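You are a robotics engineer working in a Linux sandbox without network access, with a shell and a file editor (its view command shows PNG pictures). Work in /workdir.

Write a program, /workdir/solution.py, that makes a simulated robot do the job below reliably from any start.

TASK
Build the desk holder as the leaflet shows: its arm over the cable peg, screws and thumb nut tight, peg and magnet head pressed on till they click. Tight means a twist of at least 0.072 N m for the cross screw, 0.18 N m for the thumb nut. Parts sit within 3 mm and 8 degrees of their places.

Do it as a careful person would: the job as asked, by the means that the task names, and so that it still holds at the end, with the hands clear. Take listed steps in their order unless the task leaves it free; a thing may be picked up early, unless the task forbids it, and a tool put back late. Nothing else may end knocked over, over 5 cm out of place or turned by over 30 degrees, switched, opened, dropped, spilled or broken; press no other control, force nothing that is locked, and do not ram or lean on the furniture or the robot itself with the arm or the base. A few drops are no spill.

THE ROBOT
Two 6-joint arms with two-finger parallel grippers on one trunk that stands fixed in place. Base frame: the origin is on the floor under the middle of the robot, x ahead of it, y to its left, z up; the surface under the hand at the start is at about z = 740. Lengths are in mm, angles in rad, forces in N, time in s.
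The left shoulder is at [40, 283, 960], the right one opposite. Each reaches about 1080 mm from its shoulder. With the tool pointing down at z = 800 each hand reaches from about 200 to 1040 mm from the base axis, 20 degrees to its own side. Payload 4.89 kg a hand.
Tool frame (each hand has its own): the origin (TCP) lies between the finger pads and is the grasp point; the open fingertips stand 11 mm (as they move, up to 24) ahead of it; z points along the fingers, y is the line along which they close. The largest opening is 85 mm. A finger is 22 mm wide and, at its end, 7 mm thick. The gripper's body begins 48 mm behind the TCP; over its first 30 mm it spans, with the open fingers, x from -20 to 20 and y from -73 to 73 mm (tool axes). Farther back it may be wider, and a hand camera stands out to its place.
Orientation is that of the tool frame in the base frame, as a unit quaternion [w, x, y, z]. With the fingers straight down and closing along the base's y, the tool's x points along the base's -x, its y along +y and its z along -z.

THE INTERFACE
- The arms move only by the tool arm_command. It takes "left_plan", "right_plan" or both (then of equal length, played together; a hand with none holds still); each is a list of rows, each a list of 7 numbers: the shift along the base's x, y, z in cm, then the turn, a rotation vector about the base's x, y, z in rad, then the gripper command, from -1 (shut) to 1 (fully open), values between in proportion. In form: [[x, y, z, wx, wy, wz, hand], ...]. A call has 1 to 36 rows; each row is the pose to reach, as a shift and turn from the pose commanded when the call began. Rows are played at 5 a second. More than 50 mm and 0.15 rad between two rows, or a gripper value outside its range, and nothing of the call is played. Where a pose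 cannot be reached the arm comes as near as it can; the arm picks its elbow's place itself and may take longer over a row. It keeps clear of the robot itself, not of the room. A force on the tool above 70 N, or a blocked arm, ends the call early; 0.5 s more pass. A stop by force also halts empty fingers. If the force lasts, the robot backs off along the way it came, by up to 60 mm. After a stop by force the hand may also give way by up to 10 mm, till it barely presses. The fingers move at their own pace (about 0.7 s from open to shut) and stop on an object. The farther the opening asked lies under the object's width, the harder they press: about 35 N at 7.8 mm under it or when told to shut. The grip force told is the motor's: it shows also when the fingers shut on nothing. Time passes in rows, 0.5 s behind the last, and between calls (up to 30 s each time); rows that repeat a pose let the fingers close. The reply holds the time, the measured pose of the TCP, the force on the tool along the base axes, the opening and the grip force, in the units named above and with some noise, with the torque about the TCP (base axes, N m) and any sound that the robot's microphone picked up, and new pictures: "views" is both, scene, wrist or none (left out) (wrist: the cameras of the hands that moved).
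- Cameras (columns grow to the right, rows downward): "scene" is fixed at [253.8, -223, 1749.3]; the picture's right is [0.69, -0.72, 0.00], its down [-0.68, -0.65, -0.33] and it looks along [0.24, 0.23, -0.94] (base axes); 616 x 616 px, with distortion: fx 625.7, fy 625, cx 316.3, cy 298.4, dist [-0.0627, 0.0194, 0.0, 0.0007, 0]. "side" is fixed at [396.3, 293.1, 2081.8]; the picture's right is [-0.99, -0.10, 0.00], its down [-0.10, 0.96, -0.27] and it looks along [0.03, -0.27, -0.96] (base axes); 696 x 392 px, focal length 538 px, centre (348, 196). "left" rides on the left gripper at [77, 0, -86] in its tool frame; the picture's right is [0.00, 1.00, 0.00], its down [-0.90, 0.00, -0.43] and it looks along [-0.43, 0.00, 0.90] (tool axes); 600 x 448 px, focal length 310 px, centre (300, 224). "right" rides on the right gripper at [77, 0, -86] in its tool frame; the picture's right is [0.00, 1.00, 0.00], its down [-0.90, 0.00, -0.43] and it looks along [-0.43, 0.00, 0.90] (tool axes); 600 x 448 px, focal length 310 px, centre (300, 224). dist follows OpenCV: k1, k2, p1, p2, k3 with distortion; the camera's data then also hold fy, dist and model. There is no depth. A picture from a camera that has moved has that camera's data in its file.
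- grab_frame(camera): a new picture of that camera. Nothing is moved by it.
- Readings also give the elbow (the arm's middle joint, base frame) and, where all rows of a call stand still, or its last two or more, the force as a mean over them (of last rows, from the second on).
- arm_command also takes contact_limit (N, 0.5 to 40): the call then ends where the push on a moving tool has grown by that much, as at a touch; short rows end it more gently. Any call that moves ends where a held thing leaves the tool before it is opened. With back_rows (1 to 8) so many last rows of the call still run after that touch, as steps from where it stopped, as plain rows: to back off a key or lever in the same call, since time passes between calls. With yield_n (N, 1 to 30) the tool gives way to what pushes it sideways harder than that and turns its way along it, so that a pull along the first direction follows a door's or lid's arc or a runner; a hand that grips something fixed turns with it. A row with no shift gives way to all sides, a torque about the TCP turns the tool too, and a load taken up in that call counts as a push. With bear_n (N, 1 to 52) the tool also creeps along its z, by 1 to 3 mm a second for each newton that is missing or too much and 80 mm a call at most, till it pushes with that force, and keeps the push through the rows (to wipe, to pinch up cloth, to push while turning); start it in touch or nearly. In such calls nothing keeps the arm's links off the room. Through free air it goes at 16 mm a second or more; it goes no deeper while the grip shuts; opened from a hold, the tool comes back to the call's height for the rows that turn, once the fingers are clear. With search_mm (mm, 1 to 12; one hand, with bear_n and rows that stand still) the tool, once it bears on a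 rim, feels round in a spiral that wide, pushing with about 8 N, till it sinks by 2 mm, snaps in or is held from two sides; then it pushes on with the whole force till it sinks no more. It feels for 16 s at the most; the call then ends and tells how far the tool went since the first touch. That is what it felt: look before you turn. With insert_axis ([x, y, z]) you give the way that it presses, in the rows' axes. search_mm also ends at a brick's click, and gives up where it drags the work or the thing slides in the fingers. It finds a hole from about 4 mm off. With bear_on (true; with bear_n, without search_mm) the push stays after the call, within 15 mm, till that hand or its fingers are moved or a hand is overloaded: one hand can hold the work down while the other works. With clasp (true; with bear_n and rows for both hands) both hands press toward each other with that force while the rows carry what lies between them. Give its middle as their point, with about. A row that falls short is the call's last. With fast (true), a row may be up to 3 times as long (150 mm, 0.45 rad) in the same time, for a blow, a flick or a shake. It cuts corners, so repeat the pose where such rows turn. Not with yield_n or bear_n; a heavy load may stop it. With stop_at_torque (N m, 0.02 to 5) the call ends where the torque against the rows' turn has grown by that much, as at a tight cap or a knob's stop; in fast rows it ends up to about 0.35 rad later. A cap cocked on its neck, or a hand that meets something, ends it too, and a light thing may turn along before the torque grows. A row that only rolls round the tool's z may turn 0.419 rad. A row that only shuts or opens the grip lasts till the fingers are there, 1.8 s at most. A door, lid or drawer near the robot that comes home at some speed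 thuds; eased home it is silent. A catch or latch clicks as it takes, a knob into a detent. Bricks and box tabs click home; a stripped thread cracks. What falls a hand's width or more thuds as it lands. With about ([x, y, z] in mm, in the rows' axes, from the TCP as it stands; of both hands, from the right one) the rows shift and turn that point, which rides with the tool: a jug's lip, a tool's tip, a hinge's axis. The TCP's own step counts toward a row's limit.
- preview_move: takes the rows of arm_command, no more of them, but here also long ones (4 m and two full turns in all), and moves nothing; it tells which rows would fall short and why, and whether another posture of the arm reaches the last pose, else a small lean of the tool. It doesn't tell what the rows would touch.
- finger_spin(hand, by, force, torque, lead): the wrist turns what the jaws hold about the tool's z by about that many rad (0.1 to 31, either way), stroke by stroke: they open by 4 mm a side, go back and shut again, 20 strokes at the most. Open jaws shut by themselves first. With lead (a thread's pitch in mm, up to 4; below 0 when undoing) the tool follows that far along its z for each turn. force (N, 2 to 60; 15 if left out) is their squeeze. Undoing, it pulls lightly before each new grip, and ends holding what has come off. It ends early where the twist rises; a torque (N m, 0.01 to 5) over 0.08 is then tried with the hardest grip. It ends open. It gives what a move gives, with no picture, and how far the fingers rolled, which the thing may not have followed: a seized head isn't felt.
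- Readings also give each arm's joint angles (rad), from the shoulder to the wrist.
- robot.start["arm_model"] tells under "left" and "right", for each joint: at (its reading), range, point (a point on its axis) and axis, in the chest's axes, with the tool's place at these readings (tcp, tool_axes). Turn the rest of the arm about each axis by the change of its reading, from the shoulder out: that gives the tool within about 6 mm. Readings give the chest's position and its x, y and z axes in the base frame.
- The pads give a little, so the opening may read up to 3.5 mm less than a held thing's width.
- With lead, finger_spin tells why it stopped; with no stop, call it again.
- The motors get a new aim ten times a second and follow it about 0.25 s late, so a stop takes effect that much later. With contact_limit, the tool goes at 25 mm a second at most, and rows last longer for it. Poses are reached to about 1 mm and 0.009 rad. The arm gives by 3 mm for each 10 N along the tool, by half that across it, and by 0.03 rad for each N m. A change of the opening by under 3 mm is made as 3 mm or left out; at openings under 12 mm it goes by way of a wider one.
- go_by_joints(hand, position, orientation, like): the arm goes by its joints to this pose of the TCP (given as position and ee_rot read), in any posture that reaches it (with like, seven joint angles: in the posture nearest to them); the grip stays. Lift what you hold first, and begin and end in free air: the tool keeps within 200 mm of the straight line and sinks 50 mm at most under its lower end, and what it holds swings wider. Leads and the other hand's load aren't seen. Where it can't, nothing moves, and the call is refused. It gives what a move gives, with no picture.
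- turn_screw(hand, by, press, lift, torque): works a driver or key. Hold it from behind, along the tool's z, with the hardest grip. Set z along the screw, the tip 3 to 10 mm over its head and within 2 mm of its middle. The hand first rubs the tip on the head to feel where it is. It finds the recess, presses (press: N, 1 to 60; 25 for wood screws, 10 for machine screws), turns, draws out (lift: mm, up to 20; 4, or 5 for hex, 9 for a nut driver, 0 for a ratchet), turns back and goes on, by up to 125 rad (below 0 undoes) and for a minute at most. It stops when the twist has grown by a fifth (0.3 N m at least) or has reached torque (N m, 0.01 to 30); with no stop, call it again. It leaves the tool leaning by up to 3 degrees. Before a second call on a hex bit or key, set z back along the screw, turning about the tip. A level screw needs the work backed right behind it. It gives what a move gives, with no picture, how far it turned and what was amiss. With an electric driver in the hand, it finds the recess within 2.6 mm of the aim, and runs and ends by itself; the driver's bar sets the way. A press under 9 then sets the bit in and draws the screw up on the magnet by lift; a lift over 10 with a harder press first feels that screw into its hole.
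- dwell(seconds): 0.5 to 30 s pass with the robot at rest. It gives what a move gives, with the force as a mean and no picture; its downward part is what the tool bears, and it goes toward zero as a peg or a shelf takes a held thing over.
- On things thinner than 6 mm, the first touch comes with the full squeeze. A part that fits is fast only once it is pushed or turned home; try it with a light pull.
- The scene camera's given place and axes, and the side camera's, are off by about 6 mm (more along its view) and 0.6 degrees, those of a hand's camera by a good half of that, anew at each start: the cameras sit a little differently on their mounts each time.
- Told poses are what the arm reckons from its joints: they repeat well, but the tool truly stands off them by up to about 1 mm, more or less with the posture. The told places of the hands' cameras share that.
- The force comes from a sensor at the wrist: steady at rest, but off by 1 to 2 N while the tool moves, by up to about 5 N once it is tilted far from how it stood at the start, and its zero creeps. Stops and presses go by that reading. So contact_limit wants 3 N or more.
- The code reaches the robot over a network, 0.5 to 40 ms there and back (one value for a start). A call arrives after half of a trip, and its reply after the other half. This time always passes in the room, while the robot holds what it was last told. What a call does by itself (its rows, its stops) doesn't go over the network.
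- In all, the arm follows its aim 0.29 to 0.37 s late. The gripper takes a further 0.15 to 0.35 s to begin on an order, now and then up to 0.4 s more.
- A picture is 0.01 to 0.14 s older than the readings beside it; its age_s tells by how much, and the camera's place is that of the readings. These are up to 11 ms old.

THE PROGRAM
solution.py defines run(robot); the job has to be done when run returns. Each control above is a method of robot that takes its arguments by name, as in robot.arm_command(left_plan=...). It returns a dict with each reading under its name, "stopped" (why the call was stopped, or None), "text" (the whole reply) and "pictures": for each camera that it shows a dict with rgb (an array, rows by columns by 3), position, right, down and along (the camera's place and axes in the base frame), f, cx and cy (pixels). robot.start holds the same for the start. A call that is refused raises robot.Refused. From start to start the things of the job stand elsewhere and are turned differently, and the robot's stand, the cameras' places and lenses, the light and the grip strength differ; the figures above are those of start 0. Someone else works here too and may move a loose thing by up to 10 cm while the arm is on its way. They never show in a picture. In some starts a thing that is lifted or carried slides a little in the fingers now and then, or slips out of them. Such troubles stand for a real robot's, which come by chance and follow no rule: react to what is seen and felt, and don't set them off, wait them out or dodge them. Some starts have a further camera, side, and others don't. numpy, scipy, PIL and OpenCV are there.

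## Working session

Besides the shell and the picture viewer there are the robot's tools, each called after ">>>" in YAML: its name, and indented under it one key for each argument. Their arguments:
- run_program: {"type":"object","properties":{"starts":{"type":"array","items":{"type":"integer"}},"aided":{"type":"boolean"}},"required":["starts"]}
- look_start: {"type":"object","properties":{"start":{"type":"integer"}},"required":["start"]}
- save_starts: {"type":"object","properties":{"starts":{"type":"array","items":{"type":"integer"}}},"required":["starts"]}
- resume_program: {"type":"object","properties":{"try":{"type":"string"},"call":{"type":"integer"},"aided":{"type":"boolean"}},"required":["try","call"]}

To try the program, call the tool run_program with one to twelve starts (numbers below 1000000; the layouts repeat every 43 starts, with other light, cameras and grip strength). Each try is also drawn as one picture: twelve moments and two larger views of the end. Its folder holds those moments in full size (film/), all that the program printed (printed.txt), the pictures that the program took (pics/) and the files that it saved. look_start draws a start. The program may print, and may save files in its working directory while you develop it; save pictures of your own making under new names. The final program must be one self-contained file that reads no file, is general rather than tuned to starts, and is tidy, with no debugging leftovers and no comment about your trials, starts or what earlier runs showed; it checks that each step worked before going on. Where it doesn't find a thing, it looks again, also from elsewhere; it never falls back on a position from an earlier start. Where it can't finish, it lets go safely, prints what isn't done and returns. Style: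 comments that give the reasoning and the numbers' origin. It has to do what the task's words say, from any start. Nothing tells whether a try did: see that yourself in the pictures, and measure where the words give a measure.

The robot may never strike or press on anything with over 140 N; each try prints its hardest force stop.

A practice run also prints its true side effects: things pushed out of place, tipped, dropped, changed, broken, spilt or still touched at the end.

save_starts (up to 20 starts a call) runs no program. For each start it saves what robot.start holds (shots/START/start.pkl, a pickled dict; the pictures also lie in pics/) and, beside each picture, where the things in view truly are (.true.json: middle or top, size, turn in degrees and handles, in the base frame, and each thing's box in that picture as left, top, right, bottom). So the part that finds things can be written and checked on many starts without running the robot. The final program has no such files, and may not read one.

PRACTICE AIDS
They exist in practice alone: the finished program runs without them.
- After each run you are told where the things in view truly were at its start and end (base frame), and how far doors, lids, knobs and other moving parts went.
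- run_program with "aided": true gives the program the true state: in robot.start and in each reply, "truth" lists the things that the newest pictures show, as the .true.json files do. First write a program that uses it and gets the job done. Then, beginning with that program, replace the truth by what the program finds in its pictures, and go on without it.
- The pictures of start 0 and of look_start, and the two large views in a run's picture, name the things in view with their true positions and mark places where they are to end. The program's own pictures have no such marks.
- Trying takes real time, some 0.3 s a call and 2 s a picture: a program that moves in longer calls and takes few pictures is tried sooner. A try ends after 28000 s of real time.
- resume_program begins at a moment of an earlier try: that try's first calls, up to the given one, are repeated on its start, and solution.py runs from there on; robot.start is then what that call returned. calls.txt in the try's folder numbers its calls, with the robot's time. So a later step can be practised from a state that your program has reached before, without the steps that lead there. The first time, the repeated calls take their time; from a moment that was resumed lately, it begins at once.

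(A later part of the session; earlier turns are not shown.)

```bash
cd /workdir && sed -n 260,500p src/e_bench.py
```

```text
        for view in views:
            view.place()
        self.leaflet = find_leaflet(views) or self.leaflet
        for part in sorted(self.parts, key=lambda part: -norm(part.shape.size)):
            if part.pose is None:
                fits = self.candidates(part, views)
                part.leads = [found.pose for found in fits]
                if fits and fits[0].share > 0.35:
                    part.pose = part.leads.pop(0)

    def candidates(self, part, views):
        """Up to three fits at the likeliest places in these views, best first.  A clear find ends the search."""
        views, solids, fits = self.muted(views, part), self.solids(part), []
        for spot in likely_spots(part.shape, views, self.things(part)):
            seeing = sorted((view for view in views if view.shows(spot[None])[0]), key=lambda v: norm(v.eye - spot))
            if seeing and (found := fit_about(part.shape, spot, seeing, solids)):
                fits.append(found)
                if found.share > 0.55 and found.merit > 60:
                    break
        fits.sort(key=lambda found: -found.merit / np.sqrt(found.length + 30))
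        middles = [apply(found.pose, part.shape.middle) for found in fits]
        return [found for k, found in enumerate(fits)
                if found.share > 0.27 and all(norm(middles[k] - other) > 8 for other in middles[:k])][:3]

    def leads(self, part):
        """The poses at which the part may be, the likeliest first.  As they run out, it looks for more."""
        yield part.pose
        yield from part.leads
        yield part.home
        for bearing in (0, 60, -60):
            part.pose = None
            self.survey(bearing)
            yield from [part.pose] + part.leads + [part.place]
            for point in grid([40 - 2 * bearing], (0, 200, -200), [0]):
                yield from (found.pose for found in self.candidates(part, self.views_of(point, (250, 250))))

    def locate(self, part):
        """Finds the part's pose from close by.  Returns the share of its outline that shows, or 0 if in doubt."""
        for count, part.pose in enumerate(pose for pose in self.leads(part) if pose is not None):
            views = self.views_of(apply(part.pose, part.shape.middle), np.add((240, 160), part.shape.size[2] / 2))
            self.check_others(part, views)
            if found := self.inspect(part, views):
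                part.pose, part.leads = found.pose, []
                if part.shape is SCREW and not part.is_home:    # too small and shiny to be measured from there
                    if not (found := self.inspect(part, self.views_of(apply(part.pose, SCREW.middle), [115] * 3))):
                        return 0
                    part.pose = found.pose
                return found.share
            if count == 0:      # it has most likely rolled or been put somewhere near
                part.leads[:0] = [found.pose for found in self.candidates(part, views)]
        part.pose = None
        raise GiveUp(f"the {part.name} was not found")

    def inspect(self, part, views):
        """The part's fit at about the place where it is thought to be, or None if it isn't there."""
        shape, solids = part.shape, self.solids(part)
        if part.is_over(part.home):
            rock = 0.03 if shape is DRIVER else 0       # the driver leans in its bore, on its tip
            play = 0.2 if shape in (DRIVER, SCREW) else 3
            found = fit(shape, part.home, views, solids, (play, play, 0, rock, rock, 0.05), frame=part.home)
            if found.share > max(0.4, bare_mouth(found.pose, views) - 0.12):
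                return found
        muted = self.muted(views, part)
        fits = [fit_about(shape, apply(part.pose, shape.showy), muted, solids, [part.pose])]
        if part.is_over(part.place):
            # It may have come to rest anywhere on the way down to its seat; the driver, leaning in a screw's recess.
            guesses = itertools.product(np.arange(0, part.entry + 3, 5), range(0, shape.symmetry or 1, 12),
                                        tilts(*range(-20, 21, 4)) if shape is DRIVER else tilts(0))
            fits += [fit(shape, raised(part.place, up) @ turn(Z, spin) @ tilt, muted, solids, (2, 2, 3, 0.1, 0.1, 0.2))
                     for up, spin, tilt in guesses]
        if not (found := max(filter(None, fits), key=Fit.rank, default=None)):
            return None
        # A screw mirrors its surroundings and shows less of its outline.  Many vain tries at a place add doubt.
        doubt = 0.05 * max(part.misses_at(found.pose) - 2, 0)
        least = max(0.33, bare_mouth(found.pose, views) - 0.32) if shape is SCREW else 0.38
        return found if found.share > least + doubt else None

    def check_others(self, part, views):
        """Makes sure that the loose parts about this one are still where they were."""
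        for other in self.parts:
            if other is not part and other.home is None and other.pose is not None and not other.fitted:
                found = fit(other.shape, other.pose, views, self.solids(other), (2, 2, 2, 0.1, 0.1, 0.1))
                if found.length > 150 and found.share < 0.25 and norm((other.pose - part.pose)[:2, 3]) < 220:
                    other.pose = None
                    self.survey()

    # ------------------------------------------------------------ planning a grip

    @staticmethod
    def holds(part):
        """The proper ways to hold the part, with the tool pointing more or less down: (cost, pose, hold, grip)."""
        shape = part.shape
        for grip in shape.grips:
            for spin, lean in itertools.product(range(0, 360, 180 if grip.flat else 15), LEANS):
                # The pads reach less far past the grip point when the tool leans, as their corners dip.
                past = grip.past if abs(lean) < 20 else min(grip.past, 6)
                hold = shift(grip.point) @ turn(Y, lean) @ DOWN @ shift(0, 0, past - finger_reach(grip.width))
                pose = part.pose
                if shape.symmetry:
                    hold = grip.spin(spin) @ hold
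                else:
                    pose = pose @ turn(Z, spin)
                tool = pose @ hold
                slant = degrees_between(tool[:3, 2], -Z)
                # Seen end on, the driver's handle hides its shaft.
                end_on = shape is DRIVER and degrees_between(unit(apply(hold, CAMERA) - grip.point), Z) < 12
                if slant < 68 and abs(tool[2, 1]) < 0.55 and not end_on:
                    # A weight beside the line between the pads makes the part swivel in them.
                    lever = abs(np.cross(apply(pose, shape.balance) - apply(pose, grip.point), Z) @ tool[:3, 1])
                    cost = grip.cost + lean_cost(slant) + 30 * abs(tool[2, 1]) + lever * (not grip.flat)
                    yield cost, pose, hold, grip

    @staticmethod
    def pinches(part):
        """Makeshift holds from above, across the part's middle as it lies.  It may turn in them."""
        middle, found = apply(part.pose, part.shape.middle), []
        for spin in range(0, 360, 15):
            frame = inv(part.pose) @ shift(middle) @ turn(Z, spin) @ DOWN
            skin = apply(inv(frame), part.shape.skin)
            low, high = np.percentile(skin[np.abs(skin[:, 0]) < 11], (0, 100), axis=0)
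            frame, (_, width, height) = frame @ shift((low + high) * (0, 0.5, 0.5)), high - low
            found.append((frame, Grip(tuple(frame[:3, 3]), width, min(height / 2 - 0.9, 5), give=min(width - 3, 12))))
        narrowest = min(grip.width for _, grip in found)
        for (frame, grip), lean in itertools.product(found, (0, -20, 20, -35, 35)):
            if grip.width < narrowest + 8:
                # A leaning tool stays higher, as its corners dip.
                hold = frame @ turn(Y, lean) @ shift(0, 0, grip.past - abs(lean) / 25 - finger_reach(grip.width))
                yield 10 + 3 * (grip.width - narrowest) + lean_cost(abs(lean)), part.pose, hold, grip

    def picks(self, holds):
        """Each of these holds for each hand that reaches it, as (cost, plan)."""
        for (cost, pose, hold, grip), hand in itertools.product(holds, self.hands):
            if (effort := self.effort(hand, pose @ hold)) < np.inf:
                # Where room is short, the fingers open less, or take the part nearer to one of their sides.
                for slack, aside in itertools.product((14, 7), (0, -5, 5, -8.5, 8.5)):
                    yield (cost + effort + 5 * (slack < 14) + aside ** 2 / 5,
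                           Plan(hand, pose, hold @ shift(aside, 0, 0), grip, grip.width + slack))

    def free_places(self, part, count=3):
        """Places on the mat with room for the part and the hand, those near the part first."""
        places = grid(range(-120, 121, 20), range(-270, 271, 20), [5])
        free = distances(FIXTURES + self.things(part), places, 200) - min(norm(part.shape.size[:2]) / 2, 35)
        tall = distances(self.things(part), places + 110 * Z, 130)
        near = apply(self.hand.tool @ self.held if self.load else part.pose, part.shape.middle)
        merit = 4 * np.minimum(free, 30) + tall - norm(places - near, axis=1) / 6 - np.abs(places[:, 0]) / 8
        chosen = []
        while len(chosen) < count:
            chosen.append(places[merit.argmax()] * (1, 1, 0))
            merit[norm(places - chosen[-1], axis=1) < 90] = -np.inf
        return chosen

    def free_poses(self, part, rest, count=3):
        """Poses (cost, pose) in which the part lies on the mat in this rest, turned any way that it has room for."""
        things, rest = FIXTURES + self.things(part), part.shape.grounded(rest)
        for (rank, place), spin in itertools.product(enumerate(self.free_places(part, count)), range(0, 360, 30)):
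            pose = shift(place) @ turn(Z, spin) @ rest
            skin = apply(pose, part.shape.skin)
            if (free := distances(things, skin, 70).min()) > 5:
                overhang = distances([PALLET], skin * (1, 1, 0)).max()
                yield 4 * rank + max(part.shape.size.max() / 3 - free, 0) + overhang, pose

    def stopovers(self, part, rests):
        """Goals (cost, pose, final) at free places on the mat, in each of these (cost, rest)."""
        return [(cost + more, pose, False) for cost, rest in rests for more, pose in self.free_poses(part, rest)]

    def plan_fitting(self, part):
        """Plans to take the part to its seat; else to stand it upright, or to turn it half of the way there."""
        goals = [(0, raised(part.place, part.drop) @ spin, True) for spin in part.shape.spins]
        goals += [(30, part.home @ spin, False) for spin in part.shape.spins if part.socket]
        rests = [(60, np.eye(4))] * (not part.socket)
        rests += [(200, rest) for rest in tilts(90, -90) if degrees_between(part.pose[:3, 2], Z) > 110]
        return self.plan(part, self.holds(part), goals + self.stopovers(part, rests))

    def plan_clearing(self, part):
        """Plans to move the part, as it lies, to where there is more room."""
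        return self.plan(part, [*self.holds(part), *self.pinches(part)], self.stopovers(part, [(0, part.pose)]))

    def plan(self, part, holds, goals):
        """The best pair of a hold and a goal that a hand can carry out, or None."""
        others = self.solids(part)
        barred = []     # hands, each with a pose that it can't get to; poses much like it aren't tried again
        for plan in self.ranked_plans(part, list(self.picks(holds)), goals, others):
            ends = [(pose @ plan.hold, pose) for pose in (plan.pose, plan.goal)]
            if any(hand is plan.hand and norm((tool - other) * (1, 1, 1, 0.01)) < 0.1
                   for tool, _ in ends for hand, other in barred):
                continue
            for tool, pose in ends:
                if not (self.open_above(plan.hand, tool, plan.opening, others + part.shape.at(pose))
                        and self.try_hand(plan.hand, tool, rise=130)):
                    barred.append((plan.hand, tool))
                    break
            else:
                return plan
            if len(barred) > 60:
                break
        return None

    def ranked_plans(self, part, picks, goals, others):
        """The pairs of a grip and a goal that have room at both ends, the cheapest first.

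        The check for room is slow, so a pair is only checked once the rest of its cost has its turn.
        """
        if not picks or not goals:
            return
        pick_costs, holds, poses = map(np.array, zip(*((cost, plan.hold, plan.pose) for cost, plan in picks)))
        goal_costs, places, finals = map(np.array, zip(*goals))
        slants = degrees_between(holds[:, :3, 2], -places[:, 2, :3].T)
        turns = degrees_between(poses[:, :3, 1], places[:, :3, 1].T)
        costs = pick_costs[:, None] + goal_costs + lean_cost(slants) + turns / 100
        steepest = [[0 if plan.grip.makeshift else part.lean + 1] for _, plan in picks]
        pairs = np.argwhere(slants < np.where(finals, steepest, 68))
        pairs = pairs[costs[tuple(pairs.T)].argsort()].tolist()
        at_pick, at_goal, ready = {}, {}, []
        for pair in pairs + [None]:
            while ready and (pair is None or ready[0][0] <= costs[pair[0], pair[1]]):
                _, pick, goal = heapq.heappop(ready)
                yield replace(picks[pick][1], goal=places[goal], final=finals[goal])
            if pair is None:
                return
            pick, goal = pair
            plan = picks[pick][1]
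            key = plan.hand, plan.opening, plan.hold.tobytes(), goal
            if pick not in at_pick and at_goal.get(key) != np.inf:
                at_pick[pick] = self.tightness(plan, plan.pose, others)
                if at_pick[pick] < np.inf and min(self.room(plan.hand, plan.pose @ plan.hold, plan.opening,
                                                            part.shape.at(plan.pose))) < 0:
                    at_pick[pick] = np.inf
            if key not in at_goal and at_pick[pick] < np.inf:
                strain = plan.hand.posture(places[goal] @ plan.hold).strain
                at_goal[key] = strain + (strain < np.inf and self.tightness(plan, places[goal], others))
            if (cost := costs[pick, goal] + at_pick.get(pick, 0) + at_goal.get(key, 0)) < np.inf:
                heapq.heappush(ready, (cost, pick, goal))

    def tightness(self, plan, pose, others):
        """The cost of little room around the grip on a part with this pose; inf where there is none."""
        tool = pose @ plan.hold
        tips, rest = self.room(plan.hand, tool, plan.opening, others)
        shut = plan.grip.width + (2 if pose[2, 2] > 0.99 else -plan.grip.give)      # a tube is as wide as its screw
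        if min(tips, rest) < 0 or min(self.room(plan.hand, tool, shut, others)) < 0:
            return np.inf
        return 3 * max(1 - tips, 0) + 2 * max(6 - rest, 0)
```

```bash
cd /workdir && sed -n 1,260p src/f_job.py
```

```text
# ---------------------------------------------------------------- the job

# The task asks for 0.072 and 0.18 N m.  These are well above that and above the sensor's noise of 0.015 N m.
SCREW_TORQUE, NUT_TORQUE = 0.15, 0.3
PULL = 1.5              # N: more than any part weighs, less than it takes to tip the base
SCREW_TRAVEL = 4.0      # from sitting on its thread to tight
# A part counts as placed within this; the task allows 3 mm and 8 degrees, the rest is for the error of measuring.
NEAR, UPRIGHT = 2.2, 6.0


class Job(Bench):
    """The leaflet's steps."""

    def __init__(self, robot):
        base = Part("base", BASE, None, BASE_IN_NEST, entry=0, lean=0, pose=BASE_IN_NEST)
        self.peg = Part("cable peg", PEG, base, shift(-28, 0, 2), entry=7, lean=60, loose=7)
        self.column = column = Part("column", COLUMN, base, shift(25, 0, 9), entry=3, lean=20)
        self.screws = [Part("screw", SCREW, column, shift(0, y, -1), entry=6, lean=60, drop=2.5,
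                            home=shift(-20, tube, 12), socket=10) for y, tube in ((29, 120), (-29, 170))]
        self.driver = Part("screwdriver", DRIVER, self.screws[0], shift(0, 0, 14), entry=0, lean=0,
                           home=shift(19.5, 255, 0), socket=70)
        self.cover = Part("foot cover", COVER, column, turn(Z, 90), entry=126, lean=35)
        self.arm = Part("arm", ARM, column, shift(0, 0, 105), entry=21, lean=25, home=shift(100.5, -130, 8))
        self.washer = Part("washer", WASHER, column, shift(0, 0, 115), entry=11, lean=25, drop=1.5,
                           home=shift(-40, -130, 8))
        self.nut = Part("thumb nut", NUT, column, shift(0, 0, 119), entry=7, lean=0, loose=6)
        self.head = Part("magnet head", HEAD, self.arm, shift(-53, 0, 17), entry=9, lean=20, loose=6)
        super().__init__(robot, base, [self.peg, column, *self.screws, self.driver, self.cover, self.arm, self.washer,
                                       self.nut, self.head])
        self.grasp = None       # the plan by which the load is held
        self.unloaded = None    # what the hand felt when it last touched nothing

    def steps(self):
        return [("finding the parts", self.get_ready),
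                ("pressing in the cable peg", lambda: self.press_on(self.peg)),
                ("setting the column in its pocket", lambda: self.set_on(self.column)),
                ("setting the first screw in", lambda: self.set_on(self.column, self.screws[0])),
                ("setting the second screw in", lambda: self.set_on(self.screws[1])),
                ("tightening the screws", self.tighten_screws),
                ("sliding the foot cover on", lambda: self.set_on(self.cover)),
                ("setting the arm on", lambda: self.set_on(self.arm)),
                ("setting the washer on", lambda: self.set_on(self.washer)),
                ("screwing the thumb nut tight", self.screw_nut_on),
                ("pressing on the magnet head", lambda: self.press_on(self.head))]

    def attempt(self, name, step):
        for _ in range(14):
            try:
                self.let_go()
                return step()
            except (Retry, self.hand.robot.Refused) as reason:
                print(f"Starting over with {name}: {reason}")
        raise GiveUp("it failed each time")

    def withdraw(self):
        """Leaves what is held and takes the hand away, or at least up."""
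        try:
            self.attempt("taking the hand away", self.park)
        except GiveUp:
            self.hand.move(raised(self.hand.tool, 60), step=5, contact_limit=8)

    # ------------------------------------------------------------ taking and leaving parts

    def fetch(self, part):
        """Takes the part in a grip that suits its seat, setting it down in between if need be."""
        for regrips in range(5):
            share = self.locate(part)
            # If its pose is in doubt or two tries have failed, it is first moved as it lies, and failing that, pushed.
            tries = 0 if part.is_home else part.misses_at(part.pose) % 4
            part.misses.append(part.pose)
            plan = self.plan_fitting(part) if share and tries < 2 else None
            if not (plan or regrips or tries > 2):
                plan = self.plan_clearing(part)
            if not plan:
                self.nudge(part)
                raise Retry(f"there is no way to grip the {part.name}")
            self.pick(part, plan, share if tries < 2 else 0)
            if self.grasp.final:
                return
            self.set_down()
        raise Retry(f"the {part.name} would not stand upright")

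    def nudge(self, part):
        """Pushes the part toward open space with the shut fingertips; so high up that it tips over if on edge."""
        skin, others, pushes = apply(part.pose, part.shape.skin), self.solids(part), []
        middle = apply(part.pose, part.shape.middle)
        for bearing, spin, lean in itertools.product(range(0, 360, 20), range(0, 360, 45), (0, -20, 20, -35, 35)):
            way, tool = turn(Z, bearing)[:3, 0], turn(Z, bearing + spin) @ turn(Y, lean) @ DOWN
            fingers = apply(tool, gripper_skin(0)[0])
            front = (fingers[fingers[:, 2] < fingers[:, 2].min() + 8] @ way).max()
            lane = skin[np.abs((skin - middle) @ np.cross(Z, way)) < 11]
            point = np.r_[middle[:2], max(lane[:, 2].max() - 6, lane[:, 2].min() + 1.5)]
            back = ((lane[lane[:, 2] > point[2]] - point) @ way).min()
            start = shift(point - fingers[:, 2].min() * Z + way * (back - front - 3)) @ tool
            end = shift(28 * way) @ start
            gaps = [distances(others, skin + run * way + 2 * Z).min() for run in (0, 5, 15, 25)]
            if (min(gaps[1:]) > min(gaps[0], 0) and gaps[-1] > 0
                    and all(min(self.room(self.hand, pose, 0, others)) > 0 for pose in (start, end))):
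                ahead = (point + 40 * way)[None]
                space = distances(FIXTURES + self.things(part), ahead, 60)[0] - distances([PALLET], ahead, 100)[0]
                pushes.append((abs(lean) / 4 - space + 200 * (way @ part.pose[:3, 2]), raised(start, 25), end))
        over = self.go_to_one_of([push[:2] for push in pushes], 0, 3)
        self.hand.move(raised(over, -25), next(end for _, pose, end in pushes if pose is over), step=3, contact_limit=6)
        self.hand.move(raised(self.hand.tool, 25))

    def pick(self, part, plan, share):
        """Checks from just above that the part is still there, then grips and lifts it."""
        hand, shape = plan.hand, part.shape
        tool = plan.pose @ plan.hold
        hover = apply(plan.pose, shape.skin)[:, 2].max() - apply(tool, gripper_skin(round(plan.opening))[0])[:, 2].min()
        self.arrive(raised(tool, max(hover, 6) + 14), plan.opening)
        play = 0.15 if part.socket and part.is_home else 1.5
        spread = (play, play, 0, 0, 0, 0.02 if shape.symmetry else 0)
        found = fit(shape, plan.pose, [self.look()], self.solids(part), spread)
        if found.share < 0.5 * share:
            raise Retry(f"the {part.name} is no longer where it was")
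        part.pose, tool, self.unloaded = found.pose, found.pose @ plan.hold, hand.feel()
        if stop := hand.move(raised(tool, 10), contact_limit=6) or hand.home_in(tool, 10, 20 * Z, contact_limit=6):
            raise Retry(stop)
        hand.set_jaw(0)
        if not -plan.grip.give < hand.opening - plan.grip.width < 2.5 + 2 * shape.slop:
            hand.set_jaw(plan.opening)
            raise Retry(f"the fingers missed the {part.name}")
        # The pads centre the part between them; along them it keeps whatever the hand was off by.
        self.held = shift((inv(hand.tool) @ tool)[:3, 3] * (1, 0, 1)) @ inv(plan.hold)
        self.load, self.grasp, part.fitted, part.misses = part, plan, False, []
        self.draw_out()
        self.check_load()
        if shape in (COLUMN, DRIVER):       # long enough to stay behind while the fingers slide up along them
            self.look_at_load()

    def draw_out(self):
        """Lifts the held part gently off the bench, or clear of the socket or seat that it is in."""
        hand, part = self.hand, self.load
        start, pose = hand.tool, hand.tool @ self.held
        if norm((pose - part.place)[:3, 3]) < min(part.entry + 2, 12):
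            if part is self.nut:
                self.spin(-1)
                hand.set_jaw(0)
            # The base stands loose in its nest, so a part that has caught in its seat would carry it off.
            hand.move(raised(hand.tool, 4), step=2)
            if (hand.feel() - self.unloaded)[0] < -PULL:
                hand.move(start, step=2)
                self.release()
                raise Retry(f"the {part.name} has already caught in its seat")
        rise = 20
        for place, depth in ((part.home, part.socket), (part.place, part.entry)):
            if place is not None and norm((pose - place)[:2, 3]) < 10:
                rise = max(rise, place[2, 3] + depth + 12 - pose[2, 3])
        if stop := hand.move(raised(hand.tool, rise), step=4, contact_limit=8):
            raise Retry(stop)

    def check_hold(self, view):
        """Measures how the part sits in the fingers: its weight may have made it slide, swivel or lag in a turn."""
        shape, grip = self.load.shape, self.grasp.grip
        guess = view.tool @ self.held
        pads = shift(apply(guess, grip.point))      # y along the jaws, z as nearly up as their faces allow
        across = unit(np.cross(view.tool[:3, 1], Z))
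        pads[:3, :3] = np.c_[across, view.tool[:3, 1], np.cross(across, view.tool[:3, 1])]
        may_spin = bool(shape.symmetry and not grip.flat)
        lopsided = abs(apply(inv(pads) @ guess, shape.balance)[0]) > 4
        play = 0.05 if shape in (SCREW, DRIVER) else 0.3        # their outlines tell less than the grip itself did
        found = fit(shape, guess, [view], (), (play, 0.15, play, 0.003, play / 60, 0.02 * may_spin), 3, pads)
        # Each further kind of change must explain the picture clearly better.  A screw is seen end on and held
        # by so little that it falls before a slide would show.
        slides = [0, 3, 6, 9, *range(13, 50 if shape in (COLUMN, DRIVER) else 14, 4)]
        pushed_up = list(range(-20, 0, 4)) * (shape is DRIVER)      # by pressing on the screws, as far as the palm
        kinds = (pushed_up + slides, [0], 0.14), (slides[:5], range(-24, 25, 8), 0.08 if lopsided else 0.2)
        for slides, swivels, margin in () if shape is SCREW else kinds:
            spread = (0.5, 0.15, 1.5, 0.003, 0.05 if len(swivels) > 1 else 0.005, 0.04 * may_spin)
            changes = itertools.product(slides, swivels, (-7, 0, 7) if may_spin else [0])
            poses = [pads @ shift(0, 0, -slide) @ turn(Y, swivel) @ inv(pads) @ guess @ grip.spin(spin)
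                     for slide, swivel, spin in changes]
            other = max((fit(shape, pose, [view], (), spread, 5, pads) for pose in poses), key=Fit.rank)
            if other.share > found.share + margin:
                found = other
        self.held = inv(view.tool) @ found.pose
        return found

    def check_load(self):
        if self.hand.opening < self.grasp.grip.width - self.grasp.grip.give - 1.5:
            raise Retry(f"the {self.load.name} slipped")

    def look_at_load(self):
        """Takes a picture of the held part and makes sure that the grip is still fit for the goal."""
        self.check_load()
        before, view = self.held, self.look()
        self.check_hold(view)
        moved = (view.tool @ (self.held - before))[:3, 3]
        if norm(moved) > 2.5:
            tips, rest = self.room(self.hand, self.grasp.goal @ inv(self.held), self.grasp.opening, self.solids())
            # The column's pocket is too shallow to be told from its rim, once the grip is known less exactly.
            if rest < -1 or self.grasp.final and (tips < -1 or moved[2] < -11 or self.load is self.column):
                raise Retry(f"the {self.load.name} has shifted in the fingers")
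        return view

    def hover(self, pose):
        """Brings the held part to this pose near its goal and looks at both.  Returns the view."""
        for _ in range(3):
            held = self.held
            self.travel(pose @ inv(held))
            view = self.look_at_load()
            if norm((self.held - held)[:3, 3]) < 2.5:
                break
        self.unloaded = self.hand.feel()
        return view

    def bring_over(self, height, aside=(0, 0)):
        """Brings the held part exactly this far over its goal, which follows the part that it goes on."""
        grasp, host = self.grasp, self.load.host
        view = self.hover(raised(grasp.goal, height + 12))
        if grasp.final:
            on_host = inv(host.pose) @ grasp.goal
            self.track(host, [view])
            grasp.goal = host.pose @ on_host
        self.hand.home_in(shift(*aside, height) @ grasp.goal @ inv(self.held), 12, self.held[:3, 3], contact_limit=4)

    def height(self):
        """How far the held part is above its goal."""
        return (self.hand.tool @ self.held - self.grasp.goal)[2, 3]

    def lower(self, past):
        """Lowers the held part till it touches, at most this far past its goal.  Returns its height."""
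        hand, depth = self.hand, self.height() + past
        if hand.move(raised(hand.commanded, -depth), step=1.2 if depth < 30 else 2.5, contact_limit=4):
            self.check_load()
            hand.press(4, rows=5)
        return self.height()

    def insert(self, entry, loose=0.0):
        """Lowers the held part in or onto its goal, feeling around wherever it lands on a rim."""
        past = 0 if self.grasp.final and self.load.drop else 1.5
        due = loose + min(0.4 * entry, 1.7)     # heights are felt to about 1.2 mm
        for tries in range(3):
            if tries:
                self.draw_out()
            self.bring_over(entry + 2)
            before, height, caught = np.inf, self.lower(past), True
            while caught and due < height < before - 1:
                self.hand.press(9, rows=3, search_mm=4)
                caught = "it sank" in self.hand.reply["text"]
                self.check_load()
                before, height = height, self.lower(past)
                caught = caught or height < before - 2
            # A part that is caught from all sides but seems high may have slid down unseen; a look will tell.
            if caught and height <= (loose + min(0.6 * entry, 6) if tries else due):
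                return
        raise Retry(f"the {self.load.name} would not go in")

    def tap_in(self, entry, asides):
        """Sets a long part in, trying these offsets in turn.  Dragged over the rim, it would swivel in the pads."""
        is_column = self.load is self.column
        for aside in asides:
            self.bring_over(entry + (2 if is_column else 6), aside)
            depth = entry - self.lower(past=1.5)
            if depth > entry / 2 if is_column else depth > 15 and self.is_in_bore():
                return
            self.draw_out()
        raise Retry(f"the {self.load.name} would not go in")
```

```bash
cd /workdir && sed -n 260,510p src/f_job.py
```

```text
    def is_in_bore(self):
        """Whether the held part, just lifted, meets a wall on both sides along the jaws, where it can't swivel."""
        hand, lifted = self.hand, raised(self.hand.tool, 4)
        hand.move(lifted)
        walls = [hand.move(lifted @ shift(0, side, 0), step=1, contact_limit=3) for side in (-12, 12)]
        hand.move(lifted, raised(lifted, -3))
        return all(walls)

    def release(self):
        """Opens the fingers and lifts them clear of the part."""
        hand, part = self.hand, self.load
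        part.pose, self.load = hand.tool @ self.held, None
        hand.set_jaw(self.grasp.opening)
        tips = apply(hand.tool, gripper_skin(round(hand.opening))[0])
        hand.move(raised(hand.tool, apply(part.pose, part.shape.skin)[:, 2].max() - tips[:, 2].min() + 12), step=8)

    def set_down(self):
        """Leaves the held part at its goal: in its socket, or on the mat."""
        if not (self.load.socket and self.grasp.goal[2, 2] > 0.99):
            self.bring_over(6)
            self.lower(past=8)
        elif self.load is self.driver:
            # The bore takes the tip from 2.5 mm off.  A swivel in the pads moves it across the line between them.
            across = unit(np.cross((self.grasp.goal @ inv(self.held))[:3, 1], Z))[:2]
            self.tap_in(self.load.socket, np.outer((0, -4, 4, -8, 8, -12, 12), across))
        else:
            self.insert(self.load.socket)
        self.release()

    def let_go(self):
        """After a failure: sets down what is still held, as it is turned, or notes that it is lost."""
        hand, part, grasp = self.hand, self.load, self.grasp
        if part is None:
            return
        hand.stay(4)
        taken_from, part.pose = part.pose, hand.tool @ self.held
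        if hand.opening < 2:
            below = raised(part.pose, -apply(part.pose, part.shape.skin)[:, 2].min())
            part.pose, self.load = next(filter(part.is_over, (taken_from, part.place)), below), None
            return
        grasp.grip = replace(grasp.grip, width=min(grasp.grip.width, hand.opening + 2))     # it may hang by an end
        self.check_hold(self.look())
        part.pose = hand.tool @ self.held
        grasp.failures += 1
        if grasp.failures > 3:      # there seems to be no way to a better place
            hand.move(raised(hand.tool, TABLE_Z - hand.tool[2, 3]), step=3, contact_limit=4)
            self.release()
        else:
            grasp.goal, grasp.final = self.refuge(), False
            self.draw_out()
            self.set_down()

    def refuge(self):
        """A pose in which the held part can be left without tilting it: in its socket, or at a free place."""
        hand, part = self.hand, self.load
        if part.socket and degrees_between(part.pose[:3, 2], Z) < 30:
            upright = swing(part.pose[:3, 2], Z) @ shift(-part.pose[:3, 3]) @ part.pose
            poses = [part.home @ turn(Z, spin) @ upright for spin in range(0, 360, 30)]
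        else:
            poses = [pose for _, pose in self.free_poses(part, part.pose, 6)] or [self.grasp.pose]
        solids = self.solids()

        def cost(tool):
            room = min(self.room(hand, tool, self.grasp.opening, solids)[1], 8)
            return self.effort(hand, tool) - 5 * room + norm((tool - hand.tool)[:2, 3]) / 100

        tools = sorted((pose @ inv(self.held) for pose in poses), key=cost)
        return next((tool for tool in tools if hand.reaches([raised(tool, 130), tool])), tools[0]) @ self.held

    # ------------------------------------------------------------ fitting parts

    def track(self, host, views):
        """Measures where the base is in its nest and where the host is on it, as the arm reckons them here."""
        load = self.load.shape.at(views[0].tool @ self.held) if self.load else []
        found = fit(BASE, self.base.pose, views, self.things() + load, (0.7, 0.7, 0, 0, 0, 0.01))
        if found.share > 0.3:
            motion = found.pose @ inv(self.base.pose)
            for part in [self.base] + [part for part in self.parts if part.fitted]:
                part.pose = motion @ part.pose
        if host.shape in (COLUMN, ARM):
            play = (0.2, 0.2, 0, 0, 0, 0.03 if host.shape is ARM else 0.003)
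            found = fit(host.shape, host.pose, views, self.things(host) + load, play, frame=host.pose)
            if found.share > 0.3:
                host.pose = found.pose

    def measure(self, part):
        """How far the part stands above its seat, by two pictures; inf unless it is upright and straight over it."""
        if not part.is_over(part.place):
            return np.inf
        shape = part.shape
        views = self.views_of(apply(part.pose, shape.middle))
        self.track(part.host, views)
        seat, solids = part.place, self.solids(part)

        def best(offsets, spread):
            return max((fit(shape, shift(offset) @ seat, views, solids, spread) for offset in offsets), key=Fit.rank)

        on_axis = best(grid([0], [0], (-4, 0, 3, 6)), (0.2, 0.2, 1, 0.005, 0.005, 0.05))
        anywhere = best(grid((-3, 0, 3), (-3, 0, 3), (-3, 1, 5)), (2, 2, 3, 0.03, 0.03, 0.05))
        found = anywhere if anywhere.share > on_axis.share + 0.06 else on_axis
        off = apply(inv(seat) @ found.pose, shape.middle) - shape.middle
        askew = np.degrees(norm(rotation_vector(inv(seat) @ found.pose)[:3 if shape.symmetry else 2]))
        lowest = -2 * NEAR - SCREW_TRAVEL * (shape is SCREW)
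        part.fitted = found.share > 0.35 and norm(off[:2]) < NEAR and off[2] > lowest and askew < UPRIGHT
        if not part.fitted:
            return np.inf
        part.pose = fit(shape, raised(seat, off[2] * (abs(off[2]) > NEAR)), views, solids, (0.5, 0.5, 0, 0, 0, 0.03),
                        frame=seat).pose
        return off[2]

    def put_on(self, part):
        self.fetch(part)
        if part is self.column:     # its pocket has 0.8 mm of play each way
            self.tap_in(part.entry, [(0, 0), (-0.6, 0), (0.6, 0), (0, -0.6), (0, 0.6)])
        else:
            self.insert(part.entry - part.drop, part.loose)

    def set_on(self, *parts):
        """Sets each of these parts on its seat, unless it is seen to be there."""
        for part in parts:
            if self.measure(part) > NEAR:
                self.put_on(part)
                self.release()
                if self.measure(part) > NEAR:
                    raise Retry(f"the {part.name} is not on its seat")

    def press_on(self, part):
        """Sets the part on and presses it till it clicks: in the grip, or else with the shut fingertips."""
        if (height := self.measure(part)) == np.inf:
            self.put_on(part)
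            # A leaning hand only starts it in its seat: under more force it would swivel in the pads.
            straight = degrees_between(self.hand.tool[:3, 2], -Z) < 15
            part.tight = self.click(22 if straight else 10, search_mm=4) or straight and self.click(36)
            self.hand.move(raised(self.hand.tool, 2))       # eases the push, or the fingers would flick it over
            self.release()
            height = self.measure(part)
        if part.fitted and (height > NEAR or not part.tight):
            top = apply(part.pose, (0, 0, part.shape.size[2] + finger_reach(0)))
            over = self.go_to_one_of([(0, shift(top + 20 * Z) @ spin @ DOWN) for spin in part.shape.spins], 0, 12)
            self.hand.move(raised(over, -24), step=3, contact_limit=4)
            part.tight = self.click(25) or self.click(52) or part.tight
            self.hand.move(over)
            height = self.measure(part)
        if height > NEAR:
            raise Retry(f"the {part.name} did not go home")

    def click(self, force, **options):
        """Presses with this force; tells whether something clicked."""
        self.hand.press(force, rows=8, **options)
        clicked = "snap" in str(self.hand.reply.get("heard"))
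        self.hand.press(force, rows=4)
        return clicked or "snap" in str(self.hand.reply.get("heard"))

    def tighten_screws(self):
        driver = self.driver
        for screw in self.screws:
            if not screw.tight:
                self.tighten(screw)
        if self.load is None and not driver.is_home:
            self.fetch(driver)
        if self.load:
            self.grasp.goal, self.grasp.final = driver.home, False
            self.set_down()
        self.locate(driver)
        if not driver.is_home:
            raise Retry("the screwdriver is not in its holder")
        for screw in self.screws:
            screw.tight = self.measure(screw) < NEAR - SCREW_TRAVEL
        if not all(screw.tight for screw in self.screws):
            raise Retry("a screw is not down on the flange")

    def tighten(self, screw):
        self.driver.host = screw
        if self.load is None:
            self.set_on(screw)      # a falling driver may have knocked it out
            self.fetch(self.driver)
        hand, stop = self.hand, True
        for _ in range(10):
            if stop:
                self.aim_driver()
            else:
                hand.move(raised(hand.tool, 3))
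            self.unloaded = hand.feel()
            stop = hand.skill("turn_screw", by=60, press=10, lift=4, torque=SCREW_TORQUE)
            self.check_load()
            screw.tight = "twist" in str(stop)
            if stop:
                self.free_bit()
            if screw.tight:
                return
        raise Retry("the screw would not get tight")

    def aim_driver(self):
        """Finds the driver's tip against a plain part of the base, then brings it 5 mm over the screw."""
        goal = self.grasp.goal
        goal[:3, 3] = self.driver.place[:3, 3]
        slant = apply(goal @ inv(self.held), self.hand.camera.told_mount[:3, 3]) - goal[:3, 3]
        backdrop = apply(self.base.pose, (-5, 20 * np.sign(goal[1, 3]), 9))
        view = self.hover(shift(backdrop + slant * 32 / slant[2] - goal[:3, 3]) @ goal)
        tip, pads = self.held[:3, 3], apply(self.held, self.grasp.grip.point)
        offset = find_tip(view, apply(view.tool, tip)) or 0
        self.held = shift(pads) @ swing(unit(tip - pads), unit(tip + offset * X - pads)) @ shift(-pads) @ self.held
        if abs(self.held[0, 3]) > 4.5:
            raise Retry("the screwdriver has swivelled in the fingers")
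        self.bring_over(5)

    def free_bit(self):
        """Draws the bit out by feel.  Under the last twist it is wedged and would lift the base from its nest."""
        hand, lifted = self.hand, 0
        for _ in range(30):
            push, twist = hand.feel() - self.unloaded
            tip = (hand.tool @ self.held)[:3, 3]
            rise = -2 if push < -PULL else 0 if abs(twist) > 0.035 else 2
            back = np.clip(-twist / 3, -0.04, 0.04)
            hand.move(turned_about(tip, (0, 0, rise, 0, 0, back)) @ hand.commanded)
            lifted += rise
            if lifted >= 10:
                return self.draw_out()
        raise GiveUp("the screwdriver is stuck in the screw")

    def screw_nut_on(self):
        self.put_on(self.nut)
        stop = self.spin(1)
        self.release()
        if self.measure(self.nut) > NEAR or "torque asked for" not in str(stop):
            raise Retry("the thumb nut is not tight on the washer")

    def spin(self, sense):
        """Spins the held nut on (1) or off (-1) its thread, an M6 of 1 mm pitch.  Returns why that ended."""
        for _ in range(5):
            if stop := self.hand.skill("finger_spin", by=20 * sense, force=15, lead=sense,
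                                       torque=NUT_TORQUE if sense > 0 else 2 * NUT_TORQUE):
                return stop
        return None


def run(robot):
    job = Job(robot)
    steps = job.steps()
    try:
        while steps:
            job.attempt(*steps[0])
            steps.pop(0)
        print("The desk holder is built.")
    except GiveUp as reason:
        print(f"Stopped at {steps[0][0]}: {reason}.  Not done: {', '.join(name for name, _ in steps)}.")
    job.withdraw()
```

```bash
cd /workdir && cat dev/cyc.py | head -40; cat /tmp/m.py; cat dev/drops.py; cat lg; python3 dev/cyc.py 'runs/037_start59' arm | cut -c1-200 | head -80
```

```text
import sys,glob,re
# compact story of the screw cycles
for r in sorted(glob.glob(sys.argv[1])):
    name=sys.argv[2] if len(sys.argv)>2 else 'screw'; on=False; out=[]; print('##',r)
    for l in open(r+'/log.txt'):
        if 'INJECT' in l:
            if out: print(' '.join(out))
            on=re.search(r'INJECT %s \['%name,l); out=[l.split()[0]+':'] if on else []; continue
        if not on: continue
        if m:=re.search(r'inspect \[%s\] -> (?:mid\((\S+) (\S+) (\S+) t(\S+) y\S+ s(\S+)|None) v(\d+) true(.*)'%name,l):
            T=[tuple(map(int,x)) for x in re.findall(r'\((-?\d+) (-?\d+) (-?\d+) t(\d+)\)',m[7])]
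            if m[1]:
                p=list(map(float,m.group(1,2,3))); t=min(T,key=lambda t:sum((a-b)**2 for a,b in zip(t,p)),default=None)
                e=t and sum((a-b)**2 for a,b in zip(t,p))**.5
                out.append('v%s(%.0f,%.0f,%.0f t%.0f s%s e%s%s)'%(m[6],*p,float(m[4]),m[5][1:],'%.1f'%e if t else '?',' T%d'%t[3] if t and abs(t[3]-min(float(m[4]),180-float(m[4])))>8 else ''))
            elif not out[-1].startswith('-'): out.append('-')
        elif m:=re.search(r'plan \[%s\] -> plan \w+ pick\[.*lean (\S+) (\S+) .*put\[.*lean (\S+) (\S+) .*open(\d+).*/(\S+) w(\S+) a(\S+) final=(\d)'%name,l):
            h=lambda a,b:(int(a)**2+int(b)**2)**.5
            out.append('[%.0f>%.0f w%s a%s%s]'%(h(m[1],m[2]),h(m[3],m[4]),m[7],m[8],' F'*int(m[9])))
        elif m:=re.search(r' pick \[.* w(\S+)$',l): out.append('w'+m[1])
        elif m:=re.search(r'lower \[\] -> (\S+)',l): out.append('L%.1f'%float(m[1]))
        elif m:=re.search(r'PRINT Starting over with .*?: (.*) shut (\S+)',l):
            out.append('MISS'+m[2] if 'missed' in m[1] else '<'+re.sub(r'stopped in row.*?: |;.*|the ','',m[1])[:28]+'>')
        elif 'CYCLE' in l: out.append('OK'); print(' '.join(out)); out=[]; on=False
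        elif 'PRINT Stopped' in l: out.append('STOP')
    if out: print(' '.join(out))
_END=5; _N={}
_st3=Job.steps
def _turn(self,p,rests):
    s=self.locate(p); plan=self.plan(p,self.holds(p),self.stopovers(p,[(0,r) for r in rests]))
    if plan: self.pick(p,plan,s); self.set_down()
def _flip(self,p):
    self.attempt('turn',lambda:_turn(self,p,tilts(90) if p is self.arm else tilts(90,-90)))
    self.attempt('turn',lambda:_turn(self,p,tilts(166 if p is self.arm else 180)))
    _log('INJECT',p.name,'[]'); t0=_S['t']
    try: self.attempt('fetch '+p.name,lambda:self.fetch(p)); _log('CYCLE',p.name,'%.0f s'%(_S['t']-t0))
    except GiveUp as e: print('Stopped',p.name,e)
def _st4(self):
    s=_st3(self)
    return s[:1]+s[2:3]+[('flip',lambda p=p:_flip(self,p)) for p in (self.head,self.arm,self.nut,self.peg)]
Job.steps=_st4

_rng=np.random.default_rng(int(_time.time()*1e6)%999999)
def _drop(self,p):
    t0=_S['t']; self.attempt('fetch '+p.name,lambda:self.measure(p)<NEAR or self.fetch(p)); hand=self.hand
    if self.load is None: return
    _log('CYCLE',p.name,'%.0f s'%(_S['t']-t0)); p.misses.clear()
    def play(poses,**o):
        del hand.play
        k=int(_rng.integers(1,max(min(len(poses)-2,11 if _rng.random()<.7 else 99),2)))
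        hand.play(poses[:k]); hand.stay(2)
        hand.set_jaw(self.grasp.grip.width+8)
        if p.shape in (COLUMN,DRIVER): hand.move(raised(hand.tool,60))
        hand.set_jaw(0); _log('INJECT',p.name,_att(hand.tool)); return 'injected'
    hand.play=play
    try: self.travel(raised(self.grasp.goal,p.entry+14)@inv(self.held))
    except Retry: hand.__dict__.pop('play',None)
    self.let_go()
_st=Job.steps
def _st2(self):
    s=_st(self); P={p.name:p for p in self.parts[::-1]}; P['screw2']=self.screws[1]
    D=lambda *names:[('drop '+n,lambda p=P[n]:_drop(self,p)) for n in names for _ in range(_N.get(n,0))]
    return s[:1]+D('cable peg')+s[1:2]+D('column')+s[2:3]+D('screw')+s[3:4]+D('screw2')+s[4:5]+D('magnet head','washer','arm','thumb nut','foot cover','screwdriver')+s[5:_END]
Job.steps=_st2
_sj=Hand.set_jaw
def _sj2(self,o):
    _sj(self,o)
    if o==0: _S['shut']=self.opening
Hand.set_jaw=_sj2
def print(*a,**k):
    if 'file' in k: return _print(*a,**k)
    _log('PRINT',*a,'shut',_S.get('shut'))
    if 'Starting' not in a[0]: _print(a[0][:100])
#!/bin/bash
# lg RUN START FROM [N] [WIDTH] [EXCLUDE]
sed -n "/$3/,\$p" /workdir/runs/$1_start$2/log.txt | grep -v -E "home_in|PRINT|feel|survey|bear_n': 4|'touch'${6:+|$6}" | sed "s/arm_comma //; s/'contact_limit'/cl/; s/'insert_axis': \[0, 0, -1\]/ax/; s/ -> None//; s/stopped in row [0-9]* (\w* hand): //; s/-> plan //; s/ hand would fall short//; s/it sank and bears again, or is held from two sides/sank/" | cut -c1-${5:-170} | awk '{k=substr($0,7,40)} k!=p{print} {p=k}' | head -${4:-40}
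## runs/037_start59
657: - v109(-89,-317,12 t111 s.44 e54.1 T90) [0>0 w16.5 a0.0] <arm is no longer where it wa> v112(-112,-318,5 t115 s.39 e65.5 T90) [0>0 w17.8 a0.0] <arm is no longer where it wa> - v131(-10,-329,0 t12
```

```bash
cd /workdir && python3 dev/cyc.py 'runs/037_start62' arm | cut -c1-200 | head -70
```

```text
## runs/037_start62
661: v77(59,-322,9 t123 s.54 e264.8 T90) [0>0 w19.7 a-0.0] <arm is no longer where it wa> - v106(-154,-328,0 t124 s.48 e190.6 T90) [0>0 w20.5 a0.0] <arm is no longer where it wa> v109(-148,-328,0 t122
```

```bash
cd /workdir && python3 dev/cyc.py 'runs/037_start59' arm | fold -w 220 | head -20; python3 dev/cyc.py 'runs/037_start62' arm | fold -w 220 | head -20; for s in 58 60 63; do python3 dev/cyc.py "runs/037_start$s" arm | fold -w 220 | head -6; done
```

```text
## runs/037_start59
657: - v109(-89,-317,12 t111 s.44 e54.1 T90) [0>0 w16.5 a0.0] <arm is no longer where it wa> v112(-112,-318,5 t115 s.39 e65.5 T90) [0>0 w17.8 a0.0] <arm is no longer where it wa> - v131(-10,-329,0 t121 s.48 e98.2 T90) [0
>0 w19.1 a0.0] <arm is no longer where it wa> v134(-32,-323,8 t123 s.55 e77.1 T90) [0>0 w19.5 a-0.0] <arm is no longer where it wa> v137(-31,-320,14 t123 s.56 e73.5 T90) [0>0 w20.8 a0.0] <arm is no longer where it wa> v1
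40(-54,-326,3 t123 s.46 e71.1 T90) [0>0 w21.5 a0.0] <arm is no longer where it wa> v143(-48,-316,12 t113 s.42 e61.1 T90) [0>0 w17.0 a0.0] <arm is no longer where it wa> - v166(-96,-304,13 t84 s.45 e44.5) [39>45 w10.0 a0.
0] <arm is no longer where it wa> - v173(-53,-327,0 t125 s.40 e73.3 T90) [0>0 w20.9 a-0.0] <arm is no longer where it wa> v176(-66,-315,12 t113 s.42 e53.6 T90) [0>0 w17.0 a0.0] <arm is no longer where it wa> - v181(-98,-
309,12 t90 s.39 e49.7) [65>25 w10.0 a0.0] <arm is no longer where it wa> - v198(-214,186,-33 t91 s.41 e479.5) <there is no room for hand> - v212(-81,-322,10 t107 s.43 e59.7 T90) [64>45 w10.0 a-0.0] <arm is no longer wher
e it wa> v215(-105,-319,12 t90 s.47 e4.1) [38>64 w10.0 a-5.0] <arm is no longer where it wa> STOP w28.0 L0.9 w25.9 L0.9
## runs/037_start62
661: v77(59,-322,9 t123 s.54 e264.8 T90) [0>0 w19.7 a-0.0] <arm is no longer where it wa> - v106(-154,-328,0 t124 s.48 e190.6 T90) [0>0 w20.5 a0.0] <arm is no longer where it wa> v109(-148,-328,0 t122 s.48 e190.2 T90) [0
>0 w19.5 a0.0] <arm is no longer where it wa> - v140(-149,-321,10 t124 s.47 e181.7 T90) [0>0 w21.2 a0.0] <arm is no longer where it wa> v143(-127,-330,-1 t122 s.50 e191.5 T90) [0>0 w19.5 a0.0] <arm is no longer where it 
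wa> v146(-148,-329,-0 t122 s.51 e190.9 T90) [0>0 w20.6 a-0.0] MISS0.0 v149(-145,-327,2 t122 s.50 e189.0 T90) <there is no way to grip arm> v151(-124,-327,2 t122 s.52 e188.6 T90) [0>0 w19.7 a-0.0] <arm is no longer where 
it wa> v154(-111,-326,4 t122 s.50 e188.1 T90) [0>0 w20.5 a0.0] <arm is no longer where it wa> v157(-101,-321,12 t122 s.50 e183.4 T90) [0>0 w19.5 a-0.0] <arm is no longer where it wa> - v196(-164,-344,6 t56 s.41 e206.1 T9
0) [2>55 w10.0 a5.0] <arm is no longer where it wa> - STOP w27.1 L4.6 w25.9 L1.1
## runs/037_start58
465: v51(-100,30,7 t166 s.69 e1.4 T165) [51>25 w24.0 a-5.0] w24.0 L0.7 v55(-99,30,37 t89 s.59 e0.3) [34>55 w20.0 a8.5] w20.8 L0.4 v59(-100,29,13 t0 s.75 e0.1) [0>0 w24.0 a-0.0 F] w24.0 OK
## runs/037_start60
460: v51(-60,-270,7 t166 s.66 e0.2 T165) [51>26 w24.0 a-5.0] w23.9 L1.0 v55(-60,-271,38 t89 s.56 e1.7) [64>25 w24.0 a-5.0 F] w23.9 OK
## runs/037_start63
568: v62(-120,-170,7 t166 s.65 e1.3 T165) [51>25 w24.0 a-5.0] w24.0 L0.3 v66(-119,-171,37 t90 s.57 e0.2) [65>25 w20.0 a0.0 F] w20.8 OK
```

```bash
cd /workdir && grep -n "INJECT" runs/037_start59/log.txt; awk '/INJECT magnet/{f=1} f' runs/037_start59/log.txt | grep -v -E "home_in|feel|bear_n': 4|'touch'" | awk '/CYCLE magnet/{g=1} g' | cut -c1-200 | head -70
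```

```text
51:  233 INJECT magnet head []
118:  657 INJECT arm []
274: 1770 INJECT thumb nut []
341: 2031 INJECT cable peg []
  349 CYCLE magnet head 116 s
  349 ===== flip #256 cpu 54
  350 check_hold v40 d [0.23 0.18 0.05] [-0.   -0.04 -0.  ] fit(-53.8 -250.4 19.6 t0.2 y-60.0) s0.62 m318
  360 check_hold v41 d [ 0.21  0.26 -0.07] [0.03 0.08 0.  ] fit(-119.9 -169.7 18.1 t0.2 y-60.0) s0.66 m346
  370 lower [] -> 0.18 
  373 set_down [] -> None 
  373 ===== turn #272 cpu 55
  380 inspect [arm] -> mid(75.1 -129.7 21.0 t0.0 y0.1) s0.71 v43 true(75 -130 21 t0)
  380 plan [arm] -> plan left pick[84 -130 25 lean 0 -55 spin -180] put[-78 -267 29 lean -30 18 spin -120] open38 grip[0 0 5]/4.0 w24.0 a0.0 final=0 v43
  401 pick [arm] -> None v44 (100.5 -130.2 8.0 t0.0 y0.1) w24.1
  414 check_hold v45 d [-0.5  -0.03 -0.12] [-0.06 -0.02  0.05] fit(-86.2 -281.6 30.9 t90.1 y-148.0) s0.54 m165
  425 lower [] -> -0.45 
  430 set_down [] -> None 
  430 ===== turn #308 cpu 57
  438 inspect [arm] -> None v47 true(-80 -270 37 t90)
  438 candidates [arm] -> [fit(-198.3 -55.7 0.0 t90.0 y-41.7) s0.50 m132 fit(-183.9 -68.5 0.0 t90.0 y-41.8) s0.47 m122] v47
  461 inspect [arm] -> None v49 true(-80 -270 37 t90)
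  471 inspect [arm] -> None v51 true(-80 -270 37 t90)
  482 inspect [arm] -> None v53 true(-80 -270 37 t90)
  499 candidates [arm] -> [fit(-60.9 -229.5 12.0 t90.0 y78.2) s0.34 m38 fit(-184.9 166.8 1.7 t71.8 y-91.6) s0.29 m28] v57
  499 survey [0] -> None (305.8 -0.3 118.2 t27.0 y9.0)
  526 inspect [arm] -> None v59 true(-80 -270 37 t90)
  542 inspect [arm] -> None v61 true(-80 -269 37 t90)
  553 inspect [arm] -> None v63 true(-80 -269 37 t90)
  566 candidates [arm] -> [fit(246.8 -329.0 -5.2 t32.9 y-174.9) s0.58 m72] v65
  574 inspect [arm] -> None v67 true(-80 -269 37 t90)
  585 candidates [arm] -> [fit(-239.2 214.5 -1.3 t90.1 y156.4) s0.42 m60 fit(-233.7 175.5 2.5 t90.1 y163.3) s0.38 m48] v69
  602 inspect [arm] -> None v71 true(-80 -269 37 t90)
  610 inspect [arm] -> None v73 true(-80 -269 37 t90)
  622 candidates [arm] -> [fit(-203.8 -77.0 -0.0 t90.0 y-46.6) s0.49 m113 fit(-116.7 -391.7 0.0 t90.0 y-105.7) s0.43 m110 fit(-231.4 -62.5 -1.5 t90.0 y133.4) s0.49 m84] v75
  646 inspect [arm] -> None v77 true(-80 -270 37 t90)
  657 inspect [arm] -> mid(-128.4 -347.0 3.0 t62.8 y-0.8) s0.44 v79 true(-80 -270 37 t90)
  657 plan [arm] -> None v79
  657 INJECT arm []
  657 ===== fetch arm #452 cpu 168
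  666 inspect [arm] -> None v81 true(-80 -270 37 t90)
  666 candidates [arm] -> [fit(-217.3 -280.2 4.8 t126.1 y-81.5) s0.34 m96 fit(-222.1 -300.7 -2.0 t123.1 y-90.2) s0.29 m37 fit(-196.5 -275.3 -8.1 t82.7 y90.4) s0.28 m23] v81
  696 inspect [arm] -> None v83 true(-80 -270 37 t90)
  704 inspect [arm] -> None v85 true(-80 -270 37 t90)
  712 inspect [arm] -> None v87 true(-80 -270 37 t90)
  721 inspect [arm] -> None v89 true(-80 -270 37 t90)
  736 candidates [arm] -> [fit(-60.8 -229.7 12.0 t90.0 y78.5) s0.33 m35 fit(-90.8 -298.6 13.6 t166.0 y-115.4) s0.28 m24 fit(-185.7 165.9 -0.1 t71.8 y-89.2) s0.30 m31] v93
  736 survey [0] -> None (305.8 -0.3 118.2 t27.0 y9.0)
  763 inspect [arm] -> None v95 true(-80 -270 37 t90)
  771 inspect [arm] -> None v97 true(-80 -270 37 t90)
  784 inspect [arm] -> None v99 true(-80 -270 37 t90)
  795 inspect [arm] -> None v101 true(-80 -270 37 t90)
  809 candidates [arm] -> [fit(-178.4 -402.6 -0.1 t90.0 y-104.9) s0.44 m70 fit(-176.3 -394.4 0.0 t90.0 y-104.9) s0.38 m60 fit(-84.5 -306.5 12.0 t90.0 y82.3) s0.44 m42] v103
  825 inspect [arm] -> None v105 true(-80 -270 37 t90)
  832 inspect [arm] -> None v107 true(-80 -270 37 t90)
  842 inspect [arm] -> mid(-88.8 -316.9 11.5 t110.9 y0.2) s0.44 v109 true(-80 -270 37 t90)
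  842 plan [arm] -> None v109
  842 plan [arm] -> plan left pick[-89 -324 34 lean 0 0 spin 180] put[-73 -270 33 lean -0 0 spin -90] open30 grip[-26.  -0.   5.]/5.0 w16.5 a0.0 final=0 v109
  854 !! pick Retry the arm is no longer where it was v110 
  854 PRINT Starting over with fetch arm: the arm is no longer where it was shut 24.1
  861 inspect [arm] -> mid(-111.7 -317.8 5.3 t114.8 y1.6) s0.39 v112 true(-80 -270 37 t90)
  861 plan [arm] -> None v112
  861 plan [arm] -> plan left pick[-112 -325 28 lean 0 0 spin 180] put[-73 -270 35 lean 0 0 spin -90] open31 grip[-26.  -0.   5.]/5.0 w17.8 a0.0 final=0 v112
  873 !! pick Retry the arm is no longer where it was v113 
  873 PRINT Starting over with fetch arm: the arm is no longer where it was shut 24.1
  880 inspect [arm] -> None v115 true(-80 -270 37 t90)
  880 candidates [arm] -> [] v115
  905 inspect [arm] -> None v117 true(-80 -270 37 t90)
  921 candidates [arm] -> [fit(-61.2 -229.8 12.0 t90.0 y78.3) s0.35 m41 fit(-212.1 168.5 -11.4 t162.3 y-91.4) s0.29 m28] v121
  921 survey [0] -> None (305.4 1.7 118.2 t27.0 y9.0)
  948 inspect [arm] -> None v123 true(-80 -270 37 t90)
  964 inspect [arm] -> None v125 true(-80 -270 37 t90)
  974 inspect [arm] -> None v127 true(-80 -269 37 t90)
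  988 candidates [arm] -> [fit(39.4 -329.8 -6.6 t28.0 y0.2) s0.45 m78 fit(49.6 -333.5 -8.5 t27.9 y-4.9) s0.38 m53 fit(273.1 -336.7 2.1 t117.8 y-166.1) s0.40 m29] v129
 1004 inspect [arm] -> mid(-10.4 -328.8 0.3 t121.1 y0.8) s0.48 v131 true(-80 -270 37 t90)
```

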